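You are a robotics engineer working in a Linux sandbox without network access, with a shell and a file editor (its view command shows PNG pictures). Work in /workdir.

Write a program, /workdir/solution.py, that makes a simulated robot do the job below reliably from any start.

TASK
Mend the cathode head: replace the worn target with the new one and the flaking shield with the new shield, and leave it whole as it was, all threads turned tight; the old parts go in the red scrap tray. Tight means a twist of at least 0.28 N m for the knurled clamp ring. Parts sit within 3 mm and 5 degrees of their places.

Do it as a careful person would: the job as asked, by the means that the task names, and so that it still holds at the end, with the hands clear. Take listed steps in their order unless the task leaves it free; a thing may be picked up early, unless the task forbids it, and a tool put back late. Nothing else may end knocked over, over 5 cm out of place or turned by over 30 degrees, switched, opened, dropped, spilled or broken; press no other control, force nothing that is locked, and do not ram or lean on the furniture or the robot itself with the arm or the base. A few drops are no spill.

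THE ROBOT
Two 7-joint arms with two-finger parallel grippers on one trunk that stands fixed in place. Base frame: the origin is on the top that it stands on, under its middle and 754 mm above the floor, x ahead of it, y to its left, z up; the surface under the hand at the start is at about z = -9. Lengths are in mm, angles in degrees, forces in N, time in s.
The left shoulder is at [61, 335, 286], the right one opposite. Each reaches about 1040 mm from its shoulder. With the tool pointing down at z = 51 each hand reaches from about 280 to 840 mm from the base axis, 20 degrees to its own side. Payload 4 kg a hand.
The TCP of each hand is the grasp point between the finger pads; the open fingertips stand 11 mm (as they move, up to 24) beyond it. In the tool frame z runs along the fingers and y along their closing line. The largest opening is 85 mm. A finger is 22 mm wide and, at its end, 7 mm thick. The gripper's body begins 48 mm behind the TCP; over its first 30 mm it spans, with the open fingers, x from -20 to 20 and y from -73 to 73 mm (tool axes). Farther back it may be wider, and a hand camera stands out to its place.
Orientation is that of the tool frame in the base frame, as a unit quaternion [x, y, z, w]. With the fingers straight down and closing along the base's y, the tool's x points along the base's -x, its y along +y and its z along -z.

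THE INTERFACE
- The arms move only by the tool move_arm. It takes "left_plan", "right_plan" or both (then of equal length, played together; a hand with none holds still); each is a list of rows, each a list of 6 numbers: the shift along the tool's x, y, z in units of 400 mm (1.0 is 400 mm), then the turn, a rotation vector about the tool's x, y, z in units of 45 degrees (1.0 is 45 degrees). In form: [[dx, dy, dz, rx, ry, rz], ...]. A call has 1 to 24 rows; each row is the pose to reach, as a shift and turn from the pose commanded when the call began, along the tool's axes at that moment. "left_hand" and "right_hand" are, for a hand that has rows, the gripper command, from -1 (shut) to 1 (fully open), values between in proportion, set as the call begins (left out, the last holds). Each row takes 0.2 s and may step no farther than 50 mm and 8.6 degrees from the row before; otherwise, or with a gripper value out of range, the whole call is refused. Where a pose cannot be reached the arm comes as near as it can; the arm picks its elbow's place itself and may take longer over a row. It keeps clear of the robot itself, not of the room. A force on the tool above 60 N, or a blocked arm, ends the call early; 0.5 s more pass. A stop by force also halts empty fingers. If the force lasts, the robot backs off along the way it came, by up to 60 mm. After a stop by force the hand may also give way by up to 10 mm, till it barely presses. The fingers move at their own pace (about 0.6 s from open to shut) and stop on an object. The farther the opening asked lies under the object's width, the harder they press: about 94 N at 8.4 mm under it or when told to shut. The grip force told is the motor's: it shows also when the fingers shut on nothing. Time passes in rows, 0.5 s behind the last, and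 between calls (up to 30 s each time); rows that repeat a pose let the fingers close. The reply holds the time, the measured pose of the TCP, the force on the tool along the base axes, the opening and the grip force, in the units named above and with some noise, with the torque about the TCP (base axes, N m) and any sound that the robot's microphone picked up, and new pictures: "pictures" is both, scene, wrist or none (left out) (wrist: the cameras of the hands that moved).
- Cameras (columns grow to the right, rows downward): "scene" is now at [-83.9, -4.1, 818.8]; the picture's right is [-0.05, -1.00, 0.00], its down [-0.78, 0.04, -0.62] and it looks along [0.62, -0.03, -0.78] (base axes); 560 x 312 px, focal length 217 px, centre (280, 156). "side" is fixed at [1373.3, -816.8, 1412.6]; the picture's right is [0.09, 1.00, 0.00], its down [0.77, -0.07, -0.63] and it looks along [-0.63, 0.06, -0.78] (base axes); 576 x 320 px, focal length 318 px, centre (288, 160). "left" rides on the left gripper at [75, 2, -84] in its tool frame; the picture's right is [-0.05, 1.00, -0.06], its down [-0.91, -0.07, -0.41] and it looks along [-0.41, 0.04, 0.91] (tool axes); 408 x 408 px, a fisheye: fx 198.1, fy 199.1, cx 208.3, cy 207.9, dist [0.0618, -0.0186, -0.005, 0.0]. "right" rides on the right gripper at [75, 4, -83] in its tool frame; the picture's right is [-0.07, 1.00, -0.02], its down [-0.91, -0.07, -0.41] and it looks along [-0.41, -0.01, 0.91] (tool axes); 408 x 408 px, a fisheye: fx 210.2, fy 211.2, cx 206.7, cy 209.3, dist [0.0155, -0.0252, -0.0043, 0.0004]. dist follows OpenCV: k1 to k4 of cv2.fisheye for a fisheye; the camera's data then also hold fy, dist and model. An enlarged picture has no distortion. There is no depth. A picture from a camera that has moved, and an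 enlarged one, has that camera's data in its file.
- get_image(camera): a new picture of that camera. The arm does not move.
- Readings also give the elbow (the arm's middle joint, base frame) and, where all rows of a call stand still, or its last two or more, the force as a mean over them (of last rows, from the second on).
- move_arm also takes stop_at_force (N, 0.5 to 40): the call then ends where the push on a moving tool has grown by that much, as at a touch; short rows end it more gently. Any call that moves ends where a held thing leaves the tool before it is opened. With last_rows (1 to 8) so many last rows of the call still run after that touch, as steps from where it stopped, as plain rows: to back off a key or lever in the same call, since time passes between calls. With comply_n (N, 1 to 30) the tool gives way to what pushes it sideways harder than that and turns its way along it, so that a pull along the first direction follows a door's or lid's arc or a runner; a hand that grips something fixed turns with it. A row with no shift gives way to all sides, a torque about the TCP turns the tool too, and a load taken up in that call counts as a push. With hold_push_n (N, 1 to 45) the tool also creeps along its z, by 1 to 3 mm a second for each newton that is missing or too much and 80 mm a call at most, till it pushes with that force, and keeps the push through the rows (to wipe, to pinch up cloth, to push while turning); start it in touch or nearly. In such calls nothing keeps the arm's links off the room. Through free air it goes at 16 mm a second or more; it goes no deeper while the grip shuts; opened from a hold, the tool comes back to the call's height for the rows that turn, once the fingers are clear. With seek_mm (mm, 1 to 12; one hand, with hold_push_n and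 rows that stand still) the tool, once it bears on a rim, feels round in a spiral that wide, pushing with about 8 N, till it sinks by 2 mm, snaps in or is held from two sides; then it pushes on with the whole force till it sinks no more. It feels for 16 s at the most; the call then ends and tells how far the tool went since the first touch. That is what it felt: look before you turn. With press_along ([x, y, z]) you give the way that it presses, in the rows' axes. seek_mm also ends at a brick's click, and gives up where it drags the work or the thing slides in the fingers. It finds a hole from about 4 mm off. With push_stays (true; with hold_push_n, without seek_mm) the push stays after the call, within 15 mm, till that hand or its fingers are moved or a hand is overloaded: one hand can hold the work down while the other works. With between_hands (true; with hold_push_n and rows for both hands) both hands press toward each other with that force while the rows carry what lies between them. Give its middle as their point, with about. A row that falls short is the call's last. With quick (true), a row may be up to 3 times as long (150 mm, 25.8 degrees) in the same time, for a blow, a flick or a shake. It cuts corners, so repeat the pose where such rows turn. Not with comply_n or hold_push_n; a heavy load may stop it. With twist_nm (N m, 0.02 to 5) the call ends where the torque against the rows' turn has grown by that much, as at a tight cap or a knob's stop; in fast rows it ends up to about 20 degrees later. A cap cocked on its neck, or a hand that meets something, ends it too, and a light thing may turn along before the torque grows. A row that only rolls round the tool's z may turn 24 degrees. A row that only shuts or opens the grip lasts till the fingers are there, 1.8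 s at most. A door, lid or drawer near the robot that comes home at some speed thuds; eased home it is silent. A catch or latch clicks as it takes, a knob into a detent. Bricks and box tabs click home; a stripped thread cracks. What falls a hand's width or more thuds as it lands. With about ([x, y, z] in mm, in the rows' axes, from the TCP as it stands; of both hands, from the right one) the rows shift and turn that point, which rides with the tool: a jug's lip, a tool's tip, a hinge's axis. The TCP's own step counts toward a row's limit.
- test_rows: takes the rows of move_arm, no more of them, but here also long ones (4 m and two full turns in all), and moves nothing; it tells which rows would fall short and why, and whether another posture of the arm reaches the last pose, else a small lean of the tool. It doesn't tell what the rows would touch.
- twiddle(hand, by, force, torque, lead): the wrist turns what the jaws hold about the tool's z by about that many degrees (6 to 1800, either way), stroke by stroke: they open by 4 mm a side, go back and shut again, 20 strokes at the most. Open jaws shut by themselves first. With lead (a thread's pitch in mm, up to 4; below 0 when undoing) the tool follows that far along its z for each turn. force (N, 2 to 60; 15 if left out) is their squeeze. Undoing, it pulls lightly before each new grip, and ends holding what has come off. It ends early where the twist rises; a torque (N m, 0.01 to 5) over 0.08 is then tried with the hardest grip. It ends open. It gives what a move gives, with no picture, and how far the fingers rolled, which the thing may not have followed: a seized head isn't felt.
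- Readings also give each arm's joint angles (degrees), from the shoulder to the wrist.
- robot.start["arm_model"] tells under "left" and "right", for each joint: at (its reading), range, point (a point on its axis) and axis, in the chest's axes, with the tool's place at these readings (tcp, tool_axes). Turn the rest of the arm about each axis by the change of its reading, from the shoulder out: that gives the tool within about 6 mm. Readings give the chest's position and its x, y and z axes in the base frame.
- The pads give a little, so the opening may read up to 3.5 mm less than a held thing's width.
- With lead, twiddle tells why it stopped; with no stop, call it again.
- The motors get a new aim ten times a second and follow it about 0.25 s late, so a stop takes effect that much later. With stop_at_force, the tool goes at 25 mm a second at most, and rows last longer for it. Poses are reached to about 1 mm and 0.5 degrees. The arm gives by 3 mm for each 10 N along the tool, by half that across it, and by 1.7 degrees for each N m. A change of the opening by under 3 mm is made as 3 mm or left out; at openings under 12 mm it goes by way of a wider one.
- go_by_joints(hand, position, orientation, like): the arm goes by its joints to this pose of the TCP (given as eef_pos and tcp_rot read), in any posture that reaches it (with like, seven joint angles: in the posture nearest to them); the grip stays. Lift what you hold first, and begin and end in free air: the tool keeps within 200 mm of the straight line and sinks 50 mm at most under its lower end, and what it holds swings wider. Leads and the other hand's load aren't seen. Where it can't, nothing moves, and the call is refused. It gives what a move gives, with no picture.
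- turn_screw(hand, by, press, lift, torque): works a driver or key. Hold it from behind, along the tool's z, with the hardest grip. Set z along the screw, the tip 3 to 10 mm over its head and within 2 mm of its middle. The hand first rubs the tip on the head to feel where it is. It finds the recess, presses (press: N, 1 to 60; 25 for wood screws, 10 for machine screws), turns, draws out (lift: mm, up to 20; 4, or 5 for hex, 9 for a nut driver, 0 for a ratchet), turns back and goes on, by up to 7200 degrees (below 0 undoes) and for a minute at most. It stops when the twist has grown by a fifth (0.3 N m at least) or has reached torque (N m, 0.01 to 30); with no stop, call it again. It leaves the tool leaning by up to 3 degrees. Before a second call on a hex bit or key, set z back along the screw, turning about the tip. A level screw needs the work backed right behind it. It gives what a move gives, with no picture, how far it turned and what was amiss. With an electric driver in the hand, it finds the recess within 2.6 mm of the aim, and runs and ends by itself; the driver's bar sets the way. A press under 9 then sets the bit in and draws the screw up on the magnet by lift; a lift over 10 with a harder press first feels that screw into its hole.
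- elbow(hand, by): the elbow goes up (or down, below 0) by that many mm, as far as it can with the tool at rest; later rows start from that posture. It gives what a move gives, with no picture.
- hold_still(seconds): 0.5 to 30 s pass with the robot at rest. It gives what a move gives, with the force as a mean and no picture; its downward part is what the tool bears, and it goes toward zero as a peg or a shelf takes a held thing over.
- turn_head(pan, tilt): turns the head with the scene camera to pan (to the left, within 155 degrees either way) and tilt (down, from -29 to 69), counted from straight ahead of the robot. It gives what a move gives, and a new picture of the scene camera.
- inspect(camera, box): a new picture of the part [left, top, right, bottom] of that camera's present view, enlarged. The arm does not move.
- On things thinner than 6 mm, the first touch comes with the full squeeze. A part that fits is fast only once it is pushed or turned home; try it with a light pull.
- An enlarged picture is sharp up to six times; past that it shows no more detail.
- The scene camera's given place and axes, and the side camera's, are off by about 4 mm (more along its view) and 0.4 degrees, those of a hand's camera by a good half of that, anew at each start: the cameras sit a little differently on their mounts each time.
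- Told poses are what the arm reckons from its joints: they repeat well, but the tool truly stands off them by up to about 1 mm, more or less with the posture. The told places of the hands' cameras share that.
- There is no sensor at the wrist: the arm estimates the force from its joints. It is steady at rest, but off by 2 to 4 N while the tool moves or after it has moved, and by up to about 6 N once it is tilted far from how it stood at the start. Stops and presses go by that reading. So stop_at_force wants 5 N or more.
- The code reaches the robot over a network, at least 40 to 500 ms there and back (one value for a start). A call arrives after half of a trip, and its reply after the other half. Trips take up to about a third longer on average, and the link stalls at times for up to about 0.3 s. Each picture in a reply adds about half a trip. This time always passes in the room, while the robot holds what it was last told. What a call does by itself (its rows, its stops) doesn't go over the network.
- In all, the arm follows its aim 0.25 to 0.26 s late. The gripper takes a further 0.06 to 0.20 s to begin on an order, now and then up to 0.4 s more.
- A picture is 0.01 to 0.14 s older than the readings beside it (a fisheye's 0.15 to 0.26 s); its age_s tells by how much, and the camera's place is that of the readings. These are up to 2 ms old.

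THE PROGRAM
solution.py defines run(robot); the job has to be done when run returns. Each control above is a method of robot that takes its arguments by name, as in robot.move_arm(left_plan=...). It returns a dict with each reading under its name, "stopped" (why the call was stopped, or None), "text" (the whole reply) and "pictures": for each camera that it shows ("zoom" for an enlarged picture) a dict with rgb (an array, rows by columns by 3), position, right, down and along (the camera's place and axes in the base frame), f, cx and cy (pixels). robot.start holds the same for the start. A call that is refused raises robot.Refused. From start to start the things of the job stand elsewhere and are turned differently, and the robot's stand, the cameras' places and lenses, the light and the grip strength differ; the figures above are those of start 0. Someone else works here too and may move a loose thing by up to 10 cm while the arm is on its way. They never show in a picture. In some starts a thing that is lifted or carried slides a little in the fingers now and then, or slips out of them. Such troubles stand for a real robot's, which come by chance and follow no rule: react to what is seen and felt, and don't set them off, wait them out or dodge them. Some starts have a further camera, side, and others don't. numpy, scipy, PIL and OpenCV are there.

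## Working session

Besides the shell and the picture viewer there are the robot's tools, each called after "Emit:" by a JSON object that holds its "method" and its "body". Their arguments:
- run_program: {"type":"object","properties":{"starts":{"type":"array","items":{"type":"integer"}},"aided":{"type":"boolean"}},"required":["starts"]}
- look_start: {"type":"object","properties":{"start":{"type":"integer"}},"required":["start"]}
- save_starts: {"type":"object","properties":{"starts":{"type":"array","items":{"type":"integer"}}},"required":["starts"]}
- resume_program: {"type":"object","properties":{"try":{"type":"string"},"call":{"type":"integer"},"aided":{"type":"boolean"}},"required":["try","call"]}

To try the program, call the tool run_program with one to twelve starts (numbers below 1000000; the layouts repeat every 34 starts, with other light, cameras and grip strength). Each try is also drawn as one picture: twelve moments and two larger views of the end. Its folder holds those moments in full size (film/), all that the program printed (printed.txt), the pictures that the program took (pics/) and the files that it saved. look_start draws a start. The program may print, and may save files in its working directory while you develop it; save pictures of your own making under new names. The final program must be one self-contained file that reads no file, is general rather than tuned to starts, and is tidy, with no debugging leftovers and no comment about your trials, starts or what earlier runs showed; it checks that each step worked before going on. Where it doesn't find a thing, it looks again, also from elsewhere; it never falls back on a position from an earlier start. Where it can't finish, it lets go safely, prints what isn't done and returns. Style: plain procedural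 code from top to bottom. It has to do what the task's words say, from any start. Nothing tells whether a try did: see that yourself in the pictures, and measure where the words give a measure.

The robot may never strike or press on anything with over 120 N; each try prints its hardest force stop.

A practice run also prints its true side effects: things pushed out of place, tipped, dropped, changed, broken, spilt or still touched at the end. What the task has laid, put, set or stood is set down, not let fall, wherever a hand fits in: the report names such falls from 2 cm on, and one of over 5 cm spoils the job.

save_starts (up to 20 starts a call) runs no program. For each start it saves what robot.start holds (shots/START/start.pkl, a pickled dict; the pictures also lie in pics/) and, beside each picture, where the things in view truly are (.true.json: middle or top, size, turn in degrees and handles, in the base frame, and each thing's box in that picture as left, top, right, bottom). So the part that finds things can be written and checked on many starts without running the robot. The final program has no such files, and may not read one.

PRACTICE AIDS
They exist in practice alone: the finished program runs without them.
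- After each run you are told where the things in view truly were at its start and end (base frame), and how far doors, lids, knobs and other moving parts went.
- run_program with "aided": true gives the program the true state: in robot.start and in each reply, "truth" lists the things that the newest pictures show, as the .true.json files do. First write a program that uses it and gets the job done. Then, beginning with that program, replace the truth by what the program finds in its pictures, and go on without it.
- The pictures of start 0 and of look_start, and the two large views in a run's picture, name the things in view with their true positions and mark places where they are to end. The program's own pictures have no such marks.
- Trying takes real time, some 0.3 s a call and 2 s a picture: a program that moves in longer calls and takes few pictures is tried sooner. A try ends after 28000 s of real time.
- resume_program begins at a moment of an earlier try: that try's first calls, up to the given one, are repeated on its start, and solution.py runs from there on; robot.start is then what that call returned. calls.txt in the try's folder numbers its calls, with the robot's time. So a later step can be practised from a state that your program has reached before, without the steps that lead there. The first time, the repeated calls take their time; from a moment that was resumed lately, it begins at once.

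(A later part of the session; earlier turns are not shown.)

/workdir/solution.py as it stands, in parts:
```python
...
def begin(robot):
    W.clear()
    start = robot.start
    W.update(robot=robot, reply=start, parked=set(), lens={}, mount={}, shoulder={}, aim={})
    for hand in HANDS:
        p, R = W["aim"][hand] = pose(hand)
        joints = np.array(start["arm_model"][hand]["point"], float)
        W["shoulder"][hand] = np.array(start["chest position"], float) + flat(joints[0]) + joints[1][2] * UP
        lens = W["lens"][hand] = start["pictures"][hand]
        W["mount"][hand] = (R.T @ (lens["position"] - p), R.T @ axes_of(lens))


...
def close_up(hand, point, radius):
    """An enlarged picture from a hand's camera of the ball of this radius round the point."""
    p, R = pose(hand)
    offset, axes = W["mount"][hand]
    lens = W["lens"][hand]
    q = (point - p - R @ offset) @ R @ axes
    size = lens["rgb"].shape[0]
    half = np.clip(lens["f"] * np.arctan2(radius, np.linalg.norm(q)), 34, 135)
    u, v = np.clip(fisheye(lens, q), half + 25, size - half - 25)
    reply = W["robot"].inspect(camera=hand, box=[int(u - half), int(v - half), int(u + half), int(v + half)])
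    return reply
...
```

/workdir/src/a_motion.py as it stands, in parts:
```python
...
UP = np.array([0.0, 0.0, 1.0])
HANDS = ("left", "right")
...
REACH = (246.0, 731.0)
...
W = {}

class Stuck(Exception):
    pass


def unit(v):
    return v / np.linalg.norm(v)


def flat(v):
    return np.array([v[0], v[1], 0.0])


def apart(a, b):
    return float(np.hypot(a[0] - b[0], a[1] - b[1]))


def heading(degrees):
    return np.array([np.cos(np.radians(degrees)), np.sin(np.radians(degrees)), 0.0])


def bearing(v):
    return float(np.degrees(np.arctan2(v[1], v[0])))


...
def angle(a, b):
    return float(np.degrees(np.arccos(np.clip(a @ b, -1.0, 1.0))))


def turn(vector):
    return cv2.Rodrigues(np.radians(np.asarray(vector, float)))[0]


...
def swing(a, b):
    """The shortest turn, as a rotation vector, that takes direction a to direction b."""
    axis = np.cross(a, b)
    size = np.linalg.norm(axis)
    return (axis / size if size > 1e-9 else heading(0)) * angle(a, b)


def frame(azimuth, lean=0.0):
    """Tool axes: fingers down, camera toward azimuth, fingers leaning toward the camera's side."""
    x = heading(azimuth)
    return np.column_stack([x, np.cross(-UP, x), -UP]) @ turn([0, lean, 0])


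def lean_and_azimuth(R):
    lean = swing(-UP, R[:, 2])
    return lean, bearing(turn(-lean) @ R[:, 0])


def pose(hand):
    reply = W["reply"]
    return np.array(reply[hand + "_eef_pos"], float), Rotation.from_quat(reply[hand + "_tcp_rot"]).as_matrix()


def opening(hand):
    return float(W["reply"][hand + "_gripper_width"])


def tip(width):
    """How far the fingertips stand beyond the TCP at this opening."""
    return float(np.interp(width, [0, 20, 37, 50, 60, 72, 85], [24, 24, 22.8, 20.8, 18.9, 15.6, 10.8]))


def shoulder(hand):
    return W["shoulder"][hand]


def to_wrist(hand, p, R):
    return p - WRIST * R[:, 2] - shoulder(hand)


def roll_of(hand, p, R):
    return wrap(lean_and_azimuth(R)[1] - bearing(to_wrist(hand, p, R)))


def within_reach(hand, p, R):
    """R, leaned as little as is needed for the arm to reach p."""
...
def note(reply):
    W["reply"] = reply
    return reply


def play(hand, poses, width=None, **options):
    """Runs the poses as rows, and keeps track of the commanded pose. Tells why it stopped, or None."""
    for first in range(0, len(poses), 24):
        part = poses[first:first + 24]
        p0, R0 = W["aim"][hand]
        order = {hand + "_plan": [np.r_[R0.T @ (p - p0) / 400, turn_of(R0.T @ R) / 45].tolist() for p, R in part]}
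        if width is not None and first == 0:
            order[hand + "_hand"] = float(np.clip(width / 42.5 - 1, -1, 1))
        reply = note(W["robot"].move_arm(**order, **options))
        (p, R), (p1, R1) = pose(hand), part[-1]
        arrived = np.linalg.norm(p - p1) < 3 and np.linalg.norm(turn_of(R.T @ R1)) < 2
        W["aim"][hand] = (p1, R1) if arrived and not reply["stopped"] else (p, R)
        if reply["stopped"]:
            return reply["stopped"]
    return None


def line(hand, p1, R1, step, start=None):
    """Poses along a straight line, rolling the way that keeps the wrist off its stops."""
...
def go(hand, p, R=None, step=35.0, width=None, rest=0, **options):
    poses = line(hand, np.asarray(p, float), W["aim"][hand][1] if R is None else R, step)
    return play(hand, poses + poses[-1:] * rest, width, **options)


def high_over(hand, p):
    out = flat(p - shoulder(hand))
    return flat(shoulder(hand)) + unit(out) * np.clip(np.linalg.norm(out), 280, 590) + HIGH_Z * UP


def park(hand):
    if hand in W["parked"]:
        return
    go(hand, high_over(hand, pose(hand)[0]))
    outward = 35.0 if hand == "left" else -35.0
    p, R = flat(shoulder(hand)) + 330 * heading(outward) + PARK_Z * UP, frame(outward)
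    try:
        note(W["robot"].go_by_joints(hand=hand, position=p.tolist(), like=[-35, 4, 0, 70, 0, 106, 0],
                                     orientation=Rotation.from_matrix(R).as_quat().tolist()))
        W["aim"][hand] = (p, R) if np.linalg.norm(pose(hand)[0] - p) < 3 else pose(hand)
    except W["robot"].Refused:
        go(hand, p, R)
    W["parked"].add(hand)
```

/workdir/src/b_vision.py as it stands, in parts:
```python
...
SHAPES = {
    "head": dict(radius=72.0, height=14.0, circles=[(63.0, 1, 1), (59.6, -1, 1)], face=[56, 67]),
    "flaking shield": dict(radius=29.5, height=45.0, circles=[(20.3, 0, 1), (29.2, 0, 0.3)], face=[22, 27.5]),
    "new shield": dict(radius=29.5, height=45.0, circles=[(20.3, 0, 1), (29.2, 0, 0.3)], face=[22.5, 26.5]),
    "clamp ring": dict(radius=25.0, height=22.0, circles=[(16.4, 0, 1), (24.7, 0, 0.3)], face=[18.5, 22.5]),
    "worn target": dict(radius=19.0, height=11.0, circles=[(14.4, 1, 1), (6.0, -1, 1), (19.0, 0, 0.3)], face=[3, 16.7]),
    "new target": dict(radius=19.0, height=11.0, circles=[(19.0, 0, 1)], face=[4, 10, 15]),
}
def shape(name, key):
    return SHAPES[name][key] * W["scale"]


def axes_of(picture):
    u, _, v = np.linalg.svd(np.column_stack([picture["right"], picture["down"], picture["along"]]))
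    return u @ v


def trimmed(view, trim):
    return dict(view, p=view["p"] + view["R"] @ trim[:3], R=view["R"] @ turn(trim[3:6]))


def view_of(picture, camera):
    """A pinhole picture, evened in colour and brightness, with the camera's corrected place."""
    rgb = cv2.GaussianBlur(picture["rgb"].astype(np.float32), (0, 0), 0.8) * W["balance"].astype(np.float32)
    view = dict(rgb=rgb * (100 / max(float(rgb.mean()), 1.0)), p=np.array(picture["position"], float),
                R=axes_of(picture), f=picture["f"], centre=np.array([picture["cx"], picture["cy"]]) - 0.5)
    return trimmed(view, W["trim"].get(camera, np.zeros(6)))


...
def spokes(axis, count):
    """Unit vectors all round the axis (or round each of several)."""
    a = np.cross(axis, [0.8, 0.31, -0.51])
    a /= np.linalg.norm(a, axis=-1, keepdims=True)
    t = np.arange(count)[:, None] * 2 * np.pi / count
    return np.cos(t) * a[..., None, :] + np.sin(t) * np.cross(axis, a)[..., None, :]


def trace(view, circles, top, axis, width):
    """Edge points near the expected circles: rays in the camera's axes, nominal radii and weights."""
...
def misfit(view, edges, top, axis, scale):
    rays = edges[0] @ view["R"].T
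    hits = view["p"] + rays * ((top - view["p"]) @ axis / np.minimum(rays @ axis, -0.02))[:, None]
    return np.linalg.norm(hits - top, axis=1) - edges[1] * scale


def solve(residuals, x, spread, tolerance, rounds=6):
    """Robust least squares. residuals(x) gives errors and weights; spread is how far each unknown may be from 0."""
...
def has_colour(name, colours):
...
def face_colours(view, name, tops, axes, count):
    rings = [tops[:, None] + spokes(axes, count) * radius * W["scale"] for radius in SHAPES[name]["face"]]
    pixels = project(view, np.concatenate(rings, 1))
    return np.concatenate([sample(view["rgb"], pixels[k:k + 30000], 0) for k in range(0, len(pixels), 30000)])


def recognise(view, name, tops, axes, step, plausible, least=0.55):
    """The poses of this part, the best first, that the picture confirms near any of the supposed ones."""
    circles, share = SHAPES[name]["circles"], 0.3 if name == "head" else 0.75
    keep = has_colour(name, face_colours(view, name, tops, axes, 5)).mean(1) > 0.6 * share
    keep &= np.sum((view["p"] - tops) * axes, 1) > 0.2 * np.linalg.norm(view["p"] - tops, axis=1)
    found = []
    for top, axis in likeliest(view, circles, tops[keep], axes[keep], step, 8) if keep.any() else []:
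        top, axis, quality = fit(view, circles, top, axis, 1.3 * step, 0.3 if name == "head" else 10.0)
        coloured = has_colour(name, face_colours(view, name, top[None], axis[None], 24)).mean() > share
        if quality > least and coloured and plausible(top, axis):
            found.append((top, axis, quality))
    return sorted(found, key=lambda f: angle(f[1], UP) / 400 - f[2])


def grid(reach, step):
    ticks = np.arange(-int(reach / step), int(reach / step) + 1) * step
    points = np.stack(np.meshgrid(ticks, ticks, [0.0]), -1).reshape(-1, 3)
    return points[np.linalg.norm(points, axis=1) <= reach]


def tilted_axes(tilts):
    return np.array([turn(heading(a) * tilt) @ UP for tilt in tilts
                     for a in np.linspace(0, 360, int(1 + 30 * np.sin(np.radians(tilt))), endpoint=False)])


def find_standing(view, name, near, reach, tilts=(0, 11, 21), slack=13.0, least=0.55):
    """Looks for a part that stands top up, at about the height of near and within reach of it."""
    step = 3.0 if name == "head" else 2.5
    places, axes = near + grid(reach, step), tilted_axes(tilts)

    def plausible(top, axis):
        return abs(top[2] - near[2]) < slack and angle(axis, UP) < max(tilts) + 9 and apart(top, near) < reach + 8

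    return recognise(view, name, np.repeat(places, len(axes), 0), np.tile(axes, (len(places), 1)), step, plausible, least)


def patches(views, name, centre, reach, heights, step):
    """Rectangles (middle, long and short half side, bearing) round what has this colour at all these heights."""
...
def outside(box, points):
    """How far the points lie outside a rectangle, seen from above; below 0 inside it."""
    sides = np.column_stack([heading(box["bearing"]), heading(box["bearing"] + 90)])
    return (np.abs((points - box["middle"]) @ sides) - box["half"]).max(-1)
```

```bash
cd /workdir && python - <<'E'
s=open('src/a_motion.py').read()
s=s.replace('''class Stuck(Exception):
    pass
''','''class Stuck(Exception):
    """The job can't go on."""


class Setback(Exception):
    """A step went wrong and may be tried again."""
''')
s=s.replace('''        W["aim"][hand] = (p1, R1) if arrived and not reply["stopped"] else (p, R)
''','''        W["aim"][hand] = (p1, R1) if arrived and not reply["stopped"] and "hold_push_n" not in options else (p, R)
''')
s=s.replace('''    for first in range(0, len(poses), 24):
        part''','''    W["parked"].discard(hand)
    for first in range(0, len(poses), 24):
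        part''')
s=s.replace('''def high_over(hand, p):''','''def fingers(hand, width):
    play(hand, [W["aim"][hand]], width)


def high_over(hand, p):''')
open('src/a_motion.py','w').write(s)
s=open('src/b_vision.py').read()
s=s.replace('''    places, axes = near + grid(reach, step), tilted_axes(tilts)
''','''    places, axes = near + grid(reach, step), tilted_axes(tilts)
    places = places[has_colour(name, face_colours(view, name, places, UP[None], 5)).mean(1) > 0.17]
''')
s=s.replace('''    circles, share = SHAPES[name]["circles"], 0.3 if name == "head" else 0.75
''','''    circles, share = SHAPES[name]["circles"], 0.3 if name == "head" else 0.7
    if not len(tops):
        return []
''')
open('src/b_vision.py','w').write(s)
E
cat > src/c_look.py <<'E'
# Heights over the flange at scale 1: of each part's top in its place, and of the post's rim.
SEATS = {"flaking shield": 45.0, "new shield": 45.0, "clamp ring": 40.0, "worn target": 37.2, "new target": 37.2}
POST_TOP, POST_RADIUS, BOARD_THICKNESS, TRAY_FLOOR, TRAY_RIM = 28.0, 21.0, 8.5, 4.0, 20.0


def begin(robot):
    start = robot.start
    W.clear()
    W.update(robot=robot, reply=start, parked=set(), lens={}, mount={}, shoulder={}, aim={}, trim={}, at={},
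             scale=1.0, balance=np.ones(3), floor=0.0, hand=None, held=None, surveys=0,
             mounted={"flaking shield", "clamp ring", "worn target"})
    for hand in HANDS:
        p, R = W["aim"][hand] = pose(hand)
        joints = np.array(start["arm_model"][hand]["point"], float)
        W["shoulder"][hand] = np.array(start["chest position"], float) + flat(joints[0]) + joints[1][2] * UP
        lens = W["lens"][hand] = start["pictures"][hand]
        W["mount"][hand] = (R.T @ (lens["position"] - p), R.T @ axes_of(lens))


def top_of(name):
    return W["at"][name][0]


def record(name, top, axis):
    W["at"][name] = (top, axis)
    if name == "head":
        W["at"].update({part: (top + axis * SEATS[part] * W["scale"], axis) for part in W["mounted"]})


def on_board(name, place):
    """Where a part's top is when it stands on the board at this place."""
    return flat(place) + (W["floor"] + shape(name, "height")) * UP


def survey():
    """Enlarged pictures of the bench from the scene camera, which looks another way each time."""
    for hand in HANDS:
        park(hand)
    pan, tilt = ((-8, 56), (4, 52), (-24, 60), (18, 58))[W["surveys"] % 4]
    W["surveys"] += 1
    rows, columns = note(W["robot"].turn_head(pan=pan, tilt=tilt))["pictures"]["scene"]["rgb"].shape[:2]
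    boxes = [np.array([u, v, u + 1 / 3, v + 1 / 3]) * [columns, rows, columns, rows]
             for v in (0.08, 0.33, 0.58) for u in (0.2, 0.47)]
    pictures = [W["robot"].inspect(camera="scene", box=box.astype(int).tolist())["pictures"]["zoom"] for box in boxes]
    if not W["trim"]:
        pixels = np.concatenate([picture["rgb"][::4, ::4].reshape(-1, 3) for picture in pictures])
        white = np.median(pixels[pixels.min(1) >= np.percentile(pixels.min(1), 80)], 0)
        W["balance"] = white.mean() / white
    return [view_of(picture, "scene") for picture in pictures]


def trays_in(views, near, reach):
    boxes = patches(views, "tray", near, reach, [W["floor"], W["floor"] + TRAY_RIM], 2.5)
    return [box for box in boxes if box["half"][0] < 115 and box["half"][1] > 38]


def suggestions(views, name):
    """Places where the scene camera may show this part, the likeliest first, with their merits."""
    near, places = on_board(name, W["board"]["middle"]), []
    found = [f for view in views for f in find_standing(view, name, near, 520, (0,) if name == "head" else (0, 14), 30, 0.4)]
    for merit, top in sorted(((quality - max(outside(W["board"], top), 0) / 700, top) for top, _, quality in found),
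                             key=lambda f: -f[0]):
        if all(apart(top, other) > 60 for _, other in places):
            places.append((merit, top))
    return places[:3]


def find_kit():
    """A first, rough idea of where the board, the head, the tray and the new parts are."""
    for _ in range(4):
        views = survey()
        boards = patches(views, "board", 600 * heading(0), 850, [W["floor"]], 4.0)
        boards = [box for box in boards if 200 < box["half"][0] < 550 and 90 < box["half"][1] < 260]
        if not boards:
            continue
        W["board"], heads = boards[0], []
        for W["scale"] in (0.94, 0.98, 1.02, 1.06):
            heads += [(merit, top, W["scale"]) for merit, top in suggestions(views, "head")]
        trays = trays_in(views, W["board"]["middle"], 500)
        if not heads or not trays:
            continue
        W["tray"] = trays[0]
        _, top, W["scale"] = max(heads, key=lambda f: f[0])
        record("head", top, UP)
        for name in ("new target", "new shield"):
            for _, place in reversed(suggestions(views, name)):
                if apart(place, top) > 85:
                    record(name, place, UP)
        if "new target" in W["at"] and "new shield" in W["at"]:
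            return
    raise Stuck("the head, the tray or a new part is nowhere to be seen")


def close_up(hand, point, radius):
    """An enlarged picture from a hand's camera of the ball of this radius round the point."""
    (p, R), (offset, axes), lens = pose(hand), W["mount"][hand], W["lens"][hand]
    q = (point - p - R @ offset) @ R @ axes
    off = np.arctan2(np.hypot(q[0], q[1]), q[2])
    middle = [lens["cx"], lens["cy"]] + lens["f"] * unit(q[:2]) * off * np.polyval(np.r_[lens["dist"][::-1], 1], off ** 2)
    half = np.clip(lens["f"] * np.arctan2(radius, np.linalg.norm(q)), 34, 135)
    u, v = np.clip(middle, half + 25, lens["rgb"].shape[0] - half - 25)
    reply = W["robot"].inspect(camera=hand, box=[int(u - half), int(v - half), int(u + half), int(v + half)])
    return view_of(reply["pictures"]["zoom"], hand)


def spot_in(view, name, near, reach):
    """Records the part's pose if the picture shows it within reach of near."""
    others = [other for other in W["at"] if other not in (name, "head") and name not in W["mounted"] | {"head"}]
    tilts, least = ((0,), 0.3) if name == "head" else ((0, 11, 21), 0.5)
    for top, axis, _ in find_standing(view, name, near, reach, tilts, 14 + 0.04 * np.linalg.norm(near - view["p"]), least):
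        if all(np.linalg.norm(top - top_of(other)) > 18 for other in others):
            record(name, top, axis)
            return True
    return False


def spot(hand, name, reach, near=None):
    near = top_of(name) if near is None else near
    return spot_in(close_up(hand, near, reach + shape(name, "radius") + 4), name, near, reach)


def rise(hand):
    """Takes the hand straight up till it is over all that stands on the board."""
    p = W["aim"][hand][0]
    if p[2] < W["floor"] + 95:
        go(hand, flat(p) + (W["floor"] + 100) * UP, step=15)


def look_down_on(hand, point, roll=0.0):
    rise(hand)
    azimuth = bearing(point - shoulder(hand))
    p = high_over(hand, point - 50 * heading(azimuth))
    lean = np.degrees(np.arctan2(max((point - p) @ heading(azimuth) - 50, 0), 460))
    go(hand, p, turn(heading(azimuth - 90) * lean) @ frame(azimuth + roll), rest=3)


def sight(hand, name):
    """Finds a thing from high above: where it was last seen, along the board, or where the scene camera suggests."""
    look_down_on(hand, top_of(name))
    if spot(hand, name, 40) or spot(hand, name, 150):
        return
    for attempt in range(3):
        if attempt == 1 or W["held"]:
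            places = [on_board(name, W["board"]["middle"] + heading(W["board"]["bearing"]) * d) for d in (-220, 0, 220)]
        else:
            places = [place for _, place in suggestions(survey(), name)]
        for place in places:
            look_down_on(hand, place, 25.0 * attempt)
            if spot(hand, name, 60, place) or spot(hand, name, 230, place):
                return
    raise Stuck(f"the {name} is nowhere to be seen")


def sight_tray(hand):
    for attempt in range(4):
        look_down_on(hand, W["tray"]["middle"], 10.0 * attempt)
        trays = trays_in([close_up(hand, W["tray"]["middle"], 215)], W["tray"]["middle"], 260)
        if trays:
            W["tray"] = trays[0]
            return
        W["tray"] = (trays_in(survey(), W["board"]["middle"], 600) + [W["tray"]])[0]
    raise Stuck("the scrap tray is nowhere to be seen")


def calibrate(hand):
    """Finds the size of the parts and the true place of a hand's camera from the flange's seal, and feels its height."""
    sight(hand, "head")
    azimuth, circles, sights = bearing(top_of("head") - shoulder(hand)), SHAPES["head"]["circles"], []
    for back, height, roll in ((70, 220, 0), (12, 100, -110), (12, 100, 110), (12, 100, 0)):
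        place = on_board("head", top_of("head")) - back * heading(azimuth) + height * UP
        go(hand, place, frame(azimuth + roll), width=85, rest=4)
        view = close_up(hand, top_of("head"), 92)
        if not spot_in(view, "head", top_of("head"), 20):
            raise Setback("the head is no longer where it was seen")
        sights.append((view, trace(view, circles, *W["at"]["head"], 1.0)))
    start, scale = top_of("head"), W["scale"]

    def residuals(x):
        errors = [misfit(trimmed(v, x[:6]), edges, start + x[6:9], UP, scale * (1 + x[9] / 100)) for v, edges in sights]
        return np.concatenate(errors), 0.02

    x = np.zeros(10)
    for tolerance in (8.0, 3.0, 1.0, 0.5):
        x = solve(residuals, x, np.array([3, 3, 4, 0.3, 0.3, 0.3, 30, 30, 30, 6.0]), tolerance)
    if np.percentile(np.abs(residuals(x)[0]), 90) > 0.8:
        raise Setback("the views of the head disagree")
    white = np.median(face_colours(view, "head", start[None], UP[None], 24)[0], 0)
    top, W["scale"] = start + x[6:9], scale * (1 + x[9] / 100)
    edge = top - 59 * W["scale"] * heading(azimuth) + tip(0) * UP
    go(hand, edge + 70 * UP, width=0, rest=2)
    go(hand, edge + 16 * UP, step=20)
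    if not go(hand, edge - 11 * UP, step=1.5, stop_at_force=6):
        raise Setback("the flange was not felt")
    higher = pose(hand)[0][2] - edge[2]
    W["trim"][hand] = np.r_[x[:3] + higher * UP @ view["R"], x[3:6]]
    W["balance"] = W["balance"] * white.mean() / white
    W["floor"] = top[2] + higher - shape("head", "height")
    record("head", top + higher * UP, UP)
    rise(hand)


def persist(step, *arguments):
    """Does a step, and does it anew after a setback."""
    for _ in range(6):
        try:
            return step(*arguments)
        except Setback as setback:
            reason = str(setback)
            print("Trying again:", reason)
    raise Stuck(reason)


def use(hand):
    """Makes this the working hand, with the other one out of the way."""
    park(HANDS[1 - HANDS.index(hand)])
    W["hand"] = hand
    if hand not in W["trim"]:
        persist(calibrate, hand)
    return hand


E
cat > src/d_plan.py <<'E'
# How far under a part's top the pads' line crosses its axis, and how far the fingertips reach on from there.
GRIPS = {"flaking shield": (14.0, 12.0), "new shield": (12.0, 12.0), "clamp ring": (7.5, 8.0),
         "worn target": (3.0, 3.5), "new target": (3.0, 3.5)}
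PLAY, SQUEEZE = 13.0, 4.5


def hand_points(width):
    """Points on the outside of the fingers, the gripper and the camera, in the tool's axes."""
    w, end = width / 2, tip(width)
    layers = [(11, w, end), (11, w + 7, end), (11, w, end - 15), (11, w + 12, end - 15), (12, w + 18, end - 30),
              (20, w + 8, end - 40), (20, w + 28, end - 40), (20, w + 33, -35), (20, 66, -50), (20, 30, -50)]
    points = [(x * half, side * y, z) for half, y, z in layers for x in (-1, -0.5, 0, 0.5, 1) for side in (-1, 1)]
    return np.array(points + [(x, y, -68) for x in (-42, 42, 70, 100) for y in (-25, 0, 25)], float)


def gaps(points, without):
    """How far each point lies beside, and how far above, each known thing."""
    scale, floor, head = W["scale"], W["floor"], top_of("head")
    posts = [(head + POST_TOP * scale * UP, POST_RADIUS * scale)]
    posts += [(top + shape(name, "radius") * np.hypot(axis[0], axis[1]) * UP, shape(name, "radius"))
              for name, (top, axis) in W["at"].items() if name != without]
    beside = [np.hypot(points[:, 0] - top[0], points[:, 1] - top[1]) - radius for top, radius in posts]
    beside += [np.abs(outside(W["tray"], points) + 2) - 3, outside(W["board"], points) - 4, np.full(len(points), -99.0)]
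    tops = [top[2] for top, _ in posts] + [floor + TRAY_RIM, floor, floor - BOARD_THICKNESS]
    return np.array(beside), points[:, 2] - np.array(tops)[:, None]


def awkwardness(hand, name, p, R):
    """The cost of a pose of the hand round a part: out of reach, rolled far, or near other things."""
    width, length, roll = 2 * shape(name, "radius"), np.linalg.norm(to_wrist(hand, p, R)), abs(roll_of(hand, p, R))
    beside, above = gaps(p + np.vstack([hand_points(width), hand_points(width + PLAY)]) @ R.T, name)
    room = np.maximum(beside, 4 * above).min()
    strain = max(length - REACH[1] + 3, REACH[0] + 3 - length, 0)
    return 60 * (strain > 0) + strain + roll / 12 + max(roll - 135, 0) * 5 + max(8 - room, 0) * 2 + max(-room, 0) * 8


def grip_pose(name, top, axis, azimuth, lean):
    depth, beyond = np.array(GRIPS[name]) * W["scale"]
    R = turn(swing(UP, axis)) @ frame(azimuth, lean)
    depth -= 7 * abs(np.sin(np.radians(lean))) * (depth < 10)
    return top - axis * depth - (tip(2 * shape(name, "radius")) - beyond) * R[:, 2], R


def upright_pose(hand, name, held, top):
    """The cost and the pose of the best way to hold a part upright, or as nearly as can be, with its top there."""
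    choices = []
    for roll in range(-120, 121, 15):
        R = frame(bearing(top - shoulder(hand)) + roll) @ turn(swing(held[1], -UP))
        choices.append((awkwardness(hand, name, top - R @ held[0], R), top - R @ held[0], R))
        if roll == 0 and name in ("worn target", "flaking shield"):
            for _ in range(2):
                R = within_reach(hand, top - R @ held[0] + 5 * unit(flat(top - shoulder(hand))), R)
            tipped = angle(R @ held[1], UP) * shape(name, "height") / 25
            choices.append((awkwardness(hand, name, top - R @ held[0] + 8 * UP, R) + tipped + 2, top - R @ held[0], R))
    return min(choices, key=lambda choice: choice[0])


def plan_grip(hand, name, goal):
    """The cost and the pose of the best grip on a part that is to be taken to the goal."""
    (top, axis), choices = W["at"][name], []
    for lean in range(-24, 58, 3):
        p, R = grip_pose(name, top, axis, 0, lean)
        there = upright_pose(hand, name, (R.T @ (top - p), R.T @ axis), goal)[0] + abs(lean) * 6 / shape(name, "height")
        for roll in range(-120, 121, 15):
            p, R = grip_pose(name, top, axis, bearing(top - shoulder(hand)) + roll, lean)
            choices.append((awkwardness(hand, name, p, R) + there, p, R))
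    return min(choices, key=lambda choice: choice[0])


def travel(hand, p, R, width=None):
    """Goes to the pose, or to just above it, rising over what stands in the way; a load is carried low."""
    start, points, name = W["aim"][hand], hand_points(opening(hand)), None
    poses = [start] + line(hand, p, R, 14.0 if W["held"] else 28.0)
    if width is not None:
        points = np.vstack([points, hand_points(width)])
    if W["held"]:
        name, top, axis = W["held"]
        foot = top - axis * shape(name, "height")
        points = np.vstack([points, foot, foot + spokes(axis, 12) * shape(name, "radius")])
    heights = []
    for k, (q, Q) in enumerate(poses):
        beside, above = gaps(q + points @ Q.T, name)
        lift = max(9 - above[beside < 14].min(), 16 - above[-2].min())
        heights.append(q[2] + (lift if W["held"] and 0 < k < len(poses) - 1 else max(lift, 0)))
    count = np.arange(len(poses))
    heights = (np.array(heights) - (14 if W["held"] else 30) * np.abs(count[:, None] - count)).max(1)
    poses = [(flat(q) + z * UP, within_reach(hand, flat(q) + z * UP, Q)) for (q, Q), z in zip(poses, heights)]
    return play(hand, line(hand, *poses[0], 12.0) + poses[1:] + poses[-1:] * 4, width)


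def room_round(places, name):
    """How far a part at each of these places would be from the nearest other one."""
    return np.min([np.linalg.norm((places - top)[:, :2], axis=1) - shape(other, "radius")
                   for other, (top, _) in W["at"].items() if other != name], 0) - shape(name, "radius")


def place_in_tray(hand, name):
    """The first part goes to the tray's far end, so that the leaning hand has room for the second."""
    places = on_board(name, W["tray"]["middle"]) + TRAY_FLOOR * UP + grid(90, 3.0)
    far = np.linalg.norm((places - shoulder(hand))[:, :2], axis=1)
    merit = np.minimum(-outside(W["tray"], places) - shape(name, "radius"), 19) - 0.4 * np.maximum(far - 965, 0)
    merit += np.minimum(room_round(places, name), 10) + 0.3 * np.minimum(room_round(places, name), 36)
    if name == "flaking shield":
        merit += 0.05 * far + 0.15 * np.abs((places - W["tray"]["middle"]) @ heading(W["tray"]["bearing"]))
    else:
        merit -= 0.05 * far
    return places[merit.argmax()]


def place_aside(hand, name):
    """A free place on the board, near the head and in easy reach."""
    places = on_board(name, top_of("head")) + grid(320, 8.0)
    far = np.linalg.norm((places - shoulder(hand))[:, :2], axis=1)
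    room = np.minimum(room_round(places, name), outside(W["tray"], places) - shape(name, "radius"))
    merit = np.minimum(room, 55) + np.minimum(-outside(W["board"], places), 85) * 0.8
    merit -= 0.1 * np.linalg.norm(places - top_of("head"), axis=1) + np.maximum(far - 690, 0) + np.maximum(290 - far, 0)
    return places[merit.argmax()]


def place_on_head(hand, name):
    return top_of("head") + W["at"]["head"][1] * SEATS[name] * W["scale"]


E
cat > src/e_handle.py <<'E'
def held_pose(hand):
    (p, R), (_, top, axis) = pose(hand), W["held"]
    return p + R @ top, R @ axis


def check_hold(hand):
    name = W["held"][0]
    if W["reply"][hand + "_grip_force"] < 8 or abs(opening(hand) - 2 * shape(name, "radius")) > 3.6:
        record(name, on_board(name, held_pose(hand)[0]), UP)
        W["held"] = None
        fingers(hand, 2 * shape(name, "radius") + PLAY)
        raise Setback(f"the {name} is not in the fingers")


def measure_hold(hand):
    """Looks how the part sits in the fingers."""
    check_hold(hand)
    name, (top, axis), (p, R) = W["held"][0], held_pose(hand), pose(hand)
    view = close_up(hand, top, shape(name, "radius") + 14)
    tops = top + grid(16, 2.0) @ R[:, [0, 2, 1]].T
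    axes = np.array([turn(R[:, 1] * pitch) @ axis for pitch in range(-32, 33, 8)])
    found = recognise(view, name, np.repeat(tops, len(axes), 0), np.tile(axes, (len(tops), 1)), 2.0,
                      lambda t, a: abs((t - p) @ R[:, 1]) < 4 and abs(a @ R[:, 1]) < 0.2 and np.linalg.norm(t - top) < 22)
    if found:
        top, axis, _ = max(found, key=lambda f: f[2])
        W["held"] = (name, R.T @ (top - p), R.T @ axis)
    return bool(found)


def ease(hand, p, R, point=np.zeros(3), step=8.0, **options):
    """Moves so that this point of the tool arrives truly, making up for what the arm is off its aim by just now."""
    (p0, R0), (p1, R1) = W["aim"][hand], pose(hand)
    return go(hand, p + flat(p0 + R0 @ point - p1 - R1 @ point), R, step, **options)


def fetch(name, place):
    """Takes hold of a part, in a grip that suits the place it is to go to, and lifts it clear."""
    hand = use(min(HANDS, key=lambda h: plan_grip(h, name, place(h, name))[0] + 25 * (h != W["hand"])))
    mounted, width = name in W["mounted"], 2 * shape(name, "radius")
    if not mounted or np.linalg.norm(pose(hand)[0] - top_of(name)) > 150:
        sight(hand, "head" if mounted else name)
    for _ in range(4):
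        (top, axis), (_, p, R) = W["at"][name], plan_grip(hand, name, place(hand, name))
        travel(hand, p + axis * (sum(GRIPS[name]) + 22), R, width + PLAY)
        if not (spot(hand, name, 16) or spot(hand, name, 110)):
            sight(hand, "head" if mounted else name)
        elif np.linalg.norm(top_of(name) - top) < 7 and angle(W["at"][name][1], axis) < 4:
            break
    else:
        raise Setback(f"the {name} could not be made out from close by")
    top, axis = W["at"][name]
    axis = UP if angle(axis, UP) < 2.5 else axis
    level = turn(swing(axis, UP)) @ R
    p, R = grip_pose(name, top, axis, bearing(level[:, 1]) + 90, np.degrees(np.arcsin(level[2, 0])))
    go(hand, p + axis * (sum(GRIPS[name]) + 5), R, step=8)
    if ease(hand, p, R, step=4, stop_at_force=8) and np.linalg.norm(pose(hand)[0] - p) > 2.5:
        raise Setback(f"the fingers met something on the way to the {name}")
    fingers(hand, width - SQUEEZE)
    p, R = pose(hand)
    W["held"] = (name, R.T @ (top - p) * [1, 0, 1], R.T @ axis)
    check_hold(hand)
    if mounted:
        draw_off(hand, name)
    else:
        go(hand, W["aim"][hand][0] + 16 * UP, step=8, rest=2)
    measure_hold(hand)
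    return hand


def draw_off(hand, name):
    """Lifts a part straight off the head, and sees that the head stays behind."""
    start = W["aim"][hand][0]
    go(hand, start + 8 * UP, step=3, rest=2)
    if spot(hand, "head", 12) and top_of("head")[2] > on_board("head", start)[2] + 4:
        go(hand, start, step=2, stop_at_force=8)
        release(hand)
        raise Setback(f"the {name} still holds on to the head")
    W["mounted"].discard(name)
    check_hold(hand)
    go(hand, start + (shape(name, "height") + 4) * UP, step=6, rest=2)


def release(hand):
    name = W["held"][0]
    record(name, *held_pose(hand))
    W["held"] = None
    fingers(hand, 2 * shape(name, "radius") + PLAY - 3)
    go(hand, W["aim"][hand][0] + (sum(GRIPS[name]) + 24) * UP, step=9, rest=3)


def carry(hand, top):
    """Brings the held part over the place where its top is to be."""
    for _ in range(3):
        name, *held = W["held"]
        stopped = travel(hand, *upright_pose(hand, name, held, top)[1:])
        measure_hold(hand)
        if not stopped and np.linalg.norm(W["held"][1] - held[0]) < 2 and angle(W["held"][2], held[1]) < 2:
            return


def set_down(hand, top):
    """Lowers the held part at this place till it is felt to stand, and lets go."""
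    carry(hand, top)
    p = W["aim"][hand][0]
    go(hand, p - (held_pose(hand)[0][2] - top[2] + 16) * UP, step=2.5, stop_at_force=6)
    check_hold(hand)
    release(hand)


def scrap(name):
    sight_tray(W["hand"])
    hand = fetch(name, place_in_tray)
    set_down(hand, place_in_tray(hand, name))
    if not in_tray(hand, [name]):
        raise Setback(f"the {name} does not lie in the tray")


def in_tray(hand, names):
    sight_tray(hand)
    return all(spot(hand, name, 50) and outside(W["tray"], top_of(name)) < -15 for name in names)


def seat_error(hand, name):
    """Looks how far a part on the head stands over its place, how far beside it, and how much it is tilted."""
    view = close_up(hand, top_of("head") + 10 * UP, 82)
    if not spot_in(view, "head", top_of("head"), 14):
        raise Setback("the head is no longer where it was seen")
    place = place_on_head(hand, name)
    if not any(spot_in(view, name, place + rise_by * UP, 8) for rise_by in (1, 6, 11)):
        raise Setback(f"the {name} is not seen on the head")
    top, axis = W["at"][name]
    return top[2] - place[2], apart(top, place), angle(axis, UP)


def lower_onto_head(hand, name, nudge):
    """Centres the held part over the post and lowers it till it bears. Tells how far over its place it stands."""
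    for _ in range(4):
        head = top_of("head")
        carry(hand, place_on_head(hand, name))
        if not (spot(hand, "head", 12) or spot(hand, "head", 120)):
            sight(hand, "head")
        elif apart(head, top_of("head")) < 4:
            break
    _, top, axis = W["held"]
    place, height, R = place_on_head(hand, name), shape(name, "height"), W["aim"][hand][1]
    R = turn(swing(R @ axis, UP)) @ R
    p, foot = place - R @ top, top - axis * height
    clear = (max([POST_TOP] + [SEATS[part] for part in W["mounted"]]) - SEATS[name]) * W["scale"] + height
    for gap in (5.5, 2.5):
        ease(hand, p + nudge + (clear + gap) * UP, R, foot, step=2)
    ease(hand, p + nudge - 5 * UP, R, foot, step=1.5, stop_at_force=6)
    check_hold(hand)
    return held_pose(hand)[0][2] - place[2]


def mount(name, proud):
    """Puts a part on the head; it is in once it stands less than proud over its place."""
    hand = fetch(name, place_on_head)
    for nudge in [0 * UP, 0 * UP] + [0.9 * heading(degrees) for degrees in (0, 180, 90, 270)]:
        if lower_onto_head(hand, name, nudge) < proud:
            break
    release(hand)
    W["mounted"].add(name)
    try:
        over, beside, tilt = seat_error(hand, name)
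        if over > proud + 0.5 or beside > 2.2 or tilt > 3:
            raise Setback(f"the {name} does not sit in its place")
    except Setback:
        W["mounted"].discard(name)
        raise


E
cat > src/f_ring.py <<'E'
PITCH, STROKE = 1.2, 264.0


def ring_hand():
    """The hand that stands best straight over the head."""
    def cost(hand):
        far = apart(top_of("head"), shoulder(hand))
        return far / 10 + max(far - 720, 238 - far, 0) * 10 + 15 * (hand != W["hand"])

    return use(min(HANDS, key=cost))


def ring_pose(hand, roll):
    return grip_pose("clamp ring", top_of("clamp ring"), UP, bearing(top_of("head") - shoulder(hand)) + roll, 0)


def straddle_ring(hand):
    """Brings the open fingers down on both sides of the ring."""
    if np.linalg.norm(pose(hand)[0] - top_of("clamp ring")) > 150 or not spot(hand, "head", 20):
        sight(hand, "head")
    p, R = ring_pose(hand, 0)
    travel(hand, p + 40 * UP, R, 2 * shape("clamp ring", "radius") + PLAY)
    seat_error(hand, "clamp ring")
    p, R = ring_pose(hand, 0)
    go(hand, p + 21 * UP, R, step=8)
    if ease(hand, p, R, step=4, stop_at_force=8):
        rise(hand)
        raise Setback("the fingers met something on the way to the clamp ring")


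def roll_by(hand, degrees, step, lead=0.0, rest=0, **options):
    """Rolls the tool clockwise as seen from above, going down by lead for each turn."""
    p, R = W["aim"][hand]
    turns = np.linspace(0, degrees, int(abs(degrees) / step) + 2)
    poses = [(p - UP * lead * a / 360, R @ turn([0, 0, a])) for a in turns]
    return play(hand, poses[:1] * 3 * ("hold_push_n" in options) + poses[1:] + poses[-1:] * rest, **options)


def wind_back(hand, roll):
    """Opens the fingers and rolls to where a stroke begins. Tells how far the ring stands over its tight place."""
    fingers(hand, 2 * shape("clamp ring", "radius") + PLAY)
    roll_by(hand, roll_of(hand, *W["aim"][hand]) - roll, 22, rest=4)
    return seat_error(hand, "clamp ring")[0]


def clasp_ring(hand, roll, squeeze):
    ease(hand, *ring_pose(hand, roll))
    fingers(hand, 2 * shape("clamp ring", "radius") - squeeze)
    if abs(opening(hand) - 2 * shape("clamp ring", "radius")) > 3.6:
        fingers(hand, 2 * shape("clamp ring", "radius") + PLAY)
        raise Setback("the clamp ring is not in the fingers")


def unscrew_ring():
    """Turns the ring back, pressing the head down to break it loose, till it rises no more."""
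    hand = ring_hand()
    straddle_ring(hand)
    over = wind_back(hand, -STROKE / 2)
    for _ in range(14):
        clasp_ring(hand, -STROKE / 2, 10)
        first = 24.0 * (over < 1)
        if first:
            roll_by(hand, -first, 3, hold_push_n=18)
        roll_by(hand, first - STROKE, 18, PITCH)
        before, over = over, wind_back(hand, -STROKE / 2)
        if over > 1.5 and over - before < 0.35:
            break
    go(hand, W["aim"][hand][0] + 38 * UP, step=10)


def take_ring_off():
    if "clamp ring" in W["mounted"]:
        unscrew_ring()
    hand = fetch("clamp ring", place_aside)
    set_down(hand, place_aside(hand, "clamp ring"))


def tighten_ring():
    hand = ring_hand()
    straddle_ring(hand)
    stopped = False
    for _ in range(12):
        over = wind_back(hand, STROKE / 2)
        if stopped and over < 1:
            break
        clasp_ring(hand, STROKE / 2, 5)
        stopped = roll_by(hand, STROKE, 13.5, PITCH, hold_push_n=10, twist_nm=0.35)
    clasp_ring(hand, STROKE / 2, 12)
    for _ in range(3):
        roll_by(hand, 12, 1, hold_push_n=20, twist_nm=0.65)
    wind_back(hand, 0)
    go(hand, W["aim"][hand][0] + 38 * UP, step=10)


E
cat > src/g_run.py <<'E'
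def run(robot):
    begin(robot)
    steps = [("the kit is found", find_kit),
             ("the head is measured", ring_hand),
             ("the flaking shield is in the tray", scrap, "flaking shield"),
             ("the clamp ring is off", take_ring_off),
             ("the worn target is in the tray", scrap, "worn target"),
             ("the new target is in", mount, "new target", 1.0),
             ("the clamp ring is on", mount, "clamp ring", 7.5),
             ("the clamp ring is tight", tighten_ring),
             ("the new shield is on", mount, "new shield", 1.5)]
    try:
        while steps:
            persist(*steps[0][1:])
            steps.pop(0)
    except (Stuck, robot.Refused) as reason:
        print(f"Stopped because {reason}. Not done:", "; ".join(step[0] for step in steps))
    for hand in HANDS:
        rise(hand)
        park(hand)
E
cat > dev/debug.py <<'E'


# ---------------- development logging ----------------
import pickle, time, traceback, copy
np.set_printoptions(suppress=True, linewidth=220, precision=2)
DBG = dict(calls=0, depth=0, truth={}, snaps={})
def _short(v):
    if isinstance(v, np.ndarray):
        if v.shape == (3, 3):
            l, a = lean_and_azimuth(v); return "R(az%.0f,lean%.1f)" % (a, np.linalg.norm(l))
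        return str(v.round(2) if np.abs(v).max() > 1.01 else v.round(3)) if v.size < 12 else "arr"
    if isinstance(v, dict): return "view" if "rgb" in v else "{" + ",".join(_short(x) for x in v.values()) + "}"
    if isinstance(v, (list, tuple)): return "(" + ",".join(_short(x) for x in v[:4]) + ")"
    if isinstance(v, float): return "%.2f" % v
    if callable(v): return getattr(v, "__name__", "f")
    return str(v)[:110]
def _log(*a): print("%4d %5.0f" % (DBG["calls"], W["reply"]["time_s"]), " " * DBG["depth"], *a)
def _true(name):
    t = DBG["truth"].get({"head": "cathode head", "clamp ring": "knurled clamp ring"}.get(name, name))
    return "" if not t else "TRUE %s %s tilt %s yaw %s" % (t["centre"][:2], t["foot_top_z"], t.get("tilt"), t["yaw"])
def _wrap(name, enter=False, after=None):
    f = globals()[name]
    def g(*a, **k):
        if enter: _log(">", name, *[_short(x) for x in a])
        DBG["depth"] += 1
        try: r = f(*a, **k)
        finally: DBG["depth"] -= 1
        if after: _log(name, *[_short(x) for x in a], "->", _short(r), after(r, *a))
        return r
    g.__name__ = name
    globals()[name] = g
for _n in "fetch set_down unscrew_ring tighten_ring sight release survey scrap mount take_ring_off".split(): _wrap(_n, True)
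_wrap("spot_in", after=lambda r, v, n, *a: (_short(top_of(n)) + " tilt %.1f " % angle(W["at"][n][1], UP) + " q %s " % DBG.get("q") if r else "") + _true(n))
_wrap("measure_hold", after=lambda r, h: _short(W["held"]) + " q %s w %.1f" % (DBG.get("q"), opening(h)))
_wrap("calibrate", after=lambda r, h: "trim %s scale %.4f floor %.1f bal %s" % (W["trim"][h], W["scale"], W["floor"], W["balance"]))
_wrap("find_kit", after=lambda r: "%s %s scale %s " % (_short(W["board"]), _short(W["tray"]), W["scale"]) + " ".join(n + _short(top_of(n)) for n in ("head", "new target", "new shield")))
_wrap("sight_tray", after=lambda r, h: _short(W["tray"]))
for _n in "seat_error lower_onto_head plan_grip".split(): _wrap(_n, after=lambda *a: "")
_recognise = recognise
def recognise(*a, **k):
    r = _recognise(*a, **k); DBG["q"] = [round(x[2], 2) for x in r[:1]]; return r
class _Robot:
    def __init__(s, r): s.r = r; s.start = r.start; s.Refused = r.Refused
    def __getattr__(s, n):
        def call(**k):
            r = getattr(s.r, n)(**k); DBG["calls"] += 1
            for t in r.get("truth") or []: DBG["truth"][t["name"]] = t
            if n == "move_arm":
                h = "left" if "left_plan" in k else "right"
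                o = {a: b for a, b in k.items() if not a.endswith("_plan")}
                snd = [l for l in r["text"].split("\n") if "sound" in l.lower() or "heard" in l.lower()]
                if r["stopped"] or snd or set(o) - {h + "_hand"} or (o and len(k[h + "_plan"]) == 1):
                    R = Rotation.from_quat(r[h + "_tcp_rot"]).as_matrix()
                    _log("  move", {a[:9]: _short(b) for a, b in o.items()}, r[h + "_eef_pos"], _short(R), "F", r[h + "_wrist_force"], "T", r[h + "_torque"][2], "w", r[h + "_gripper_width"], "g", r[h + "_grip_force"], (r["stopped"] or "")[:110], *snd)
            return r
        return call
_persist = persist
def persist(step, *a):
    if DBG["depth"] == 0: DBG["snaps"][DBG["calls"]] = copy.deepcopy({k: v for k, v in W.items() if k not in ("robot", "reply", "lens")})
    return _persist(step, *a)
_run = run
def run(robot):
    try: _run(_Robot(robot))
    except Exception: print(traceback.format_exc())
    _log("END cpu %.0f" % time.process_time())
    pickle.dump(DBG["snaps"], open("snaps.pkl", "wb"))
E
cat > dev/build.sh <<'E'
#!/bin/bash
cd /workdir
cat src/[a-z]_*.py > solution.py
[ "$1" = final ] || cat dev/debug.py >> solution.py
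python -m py_compile solution.py && wc -l solution.py
E
chmod +x dev/build.sh; dev/build.sh
```

```text
1098 solution.py
```

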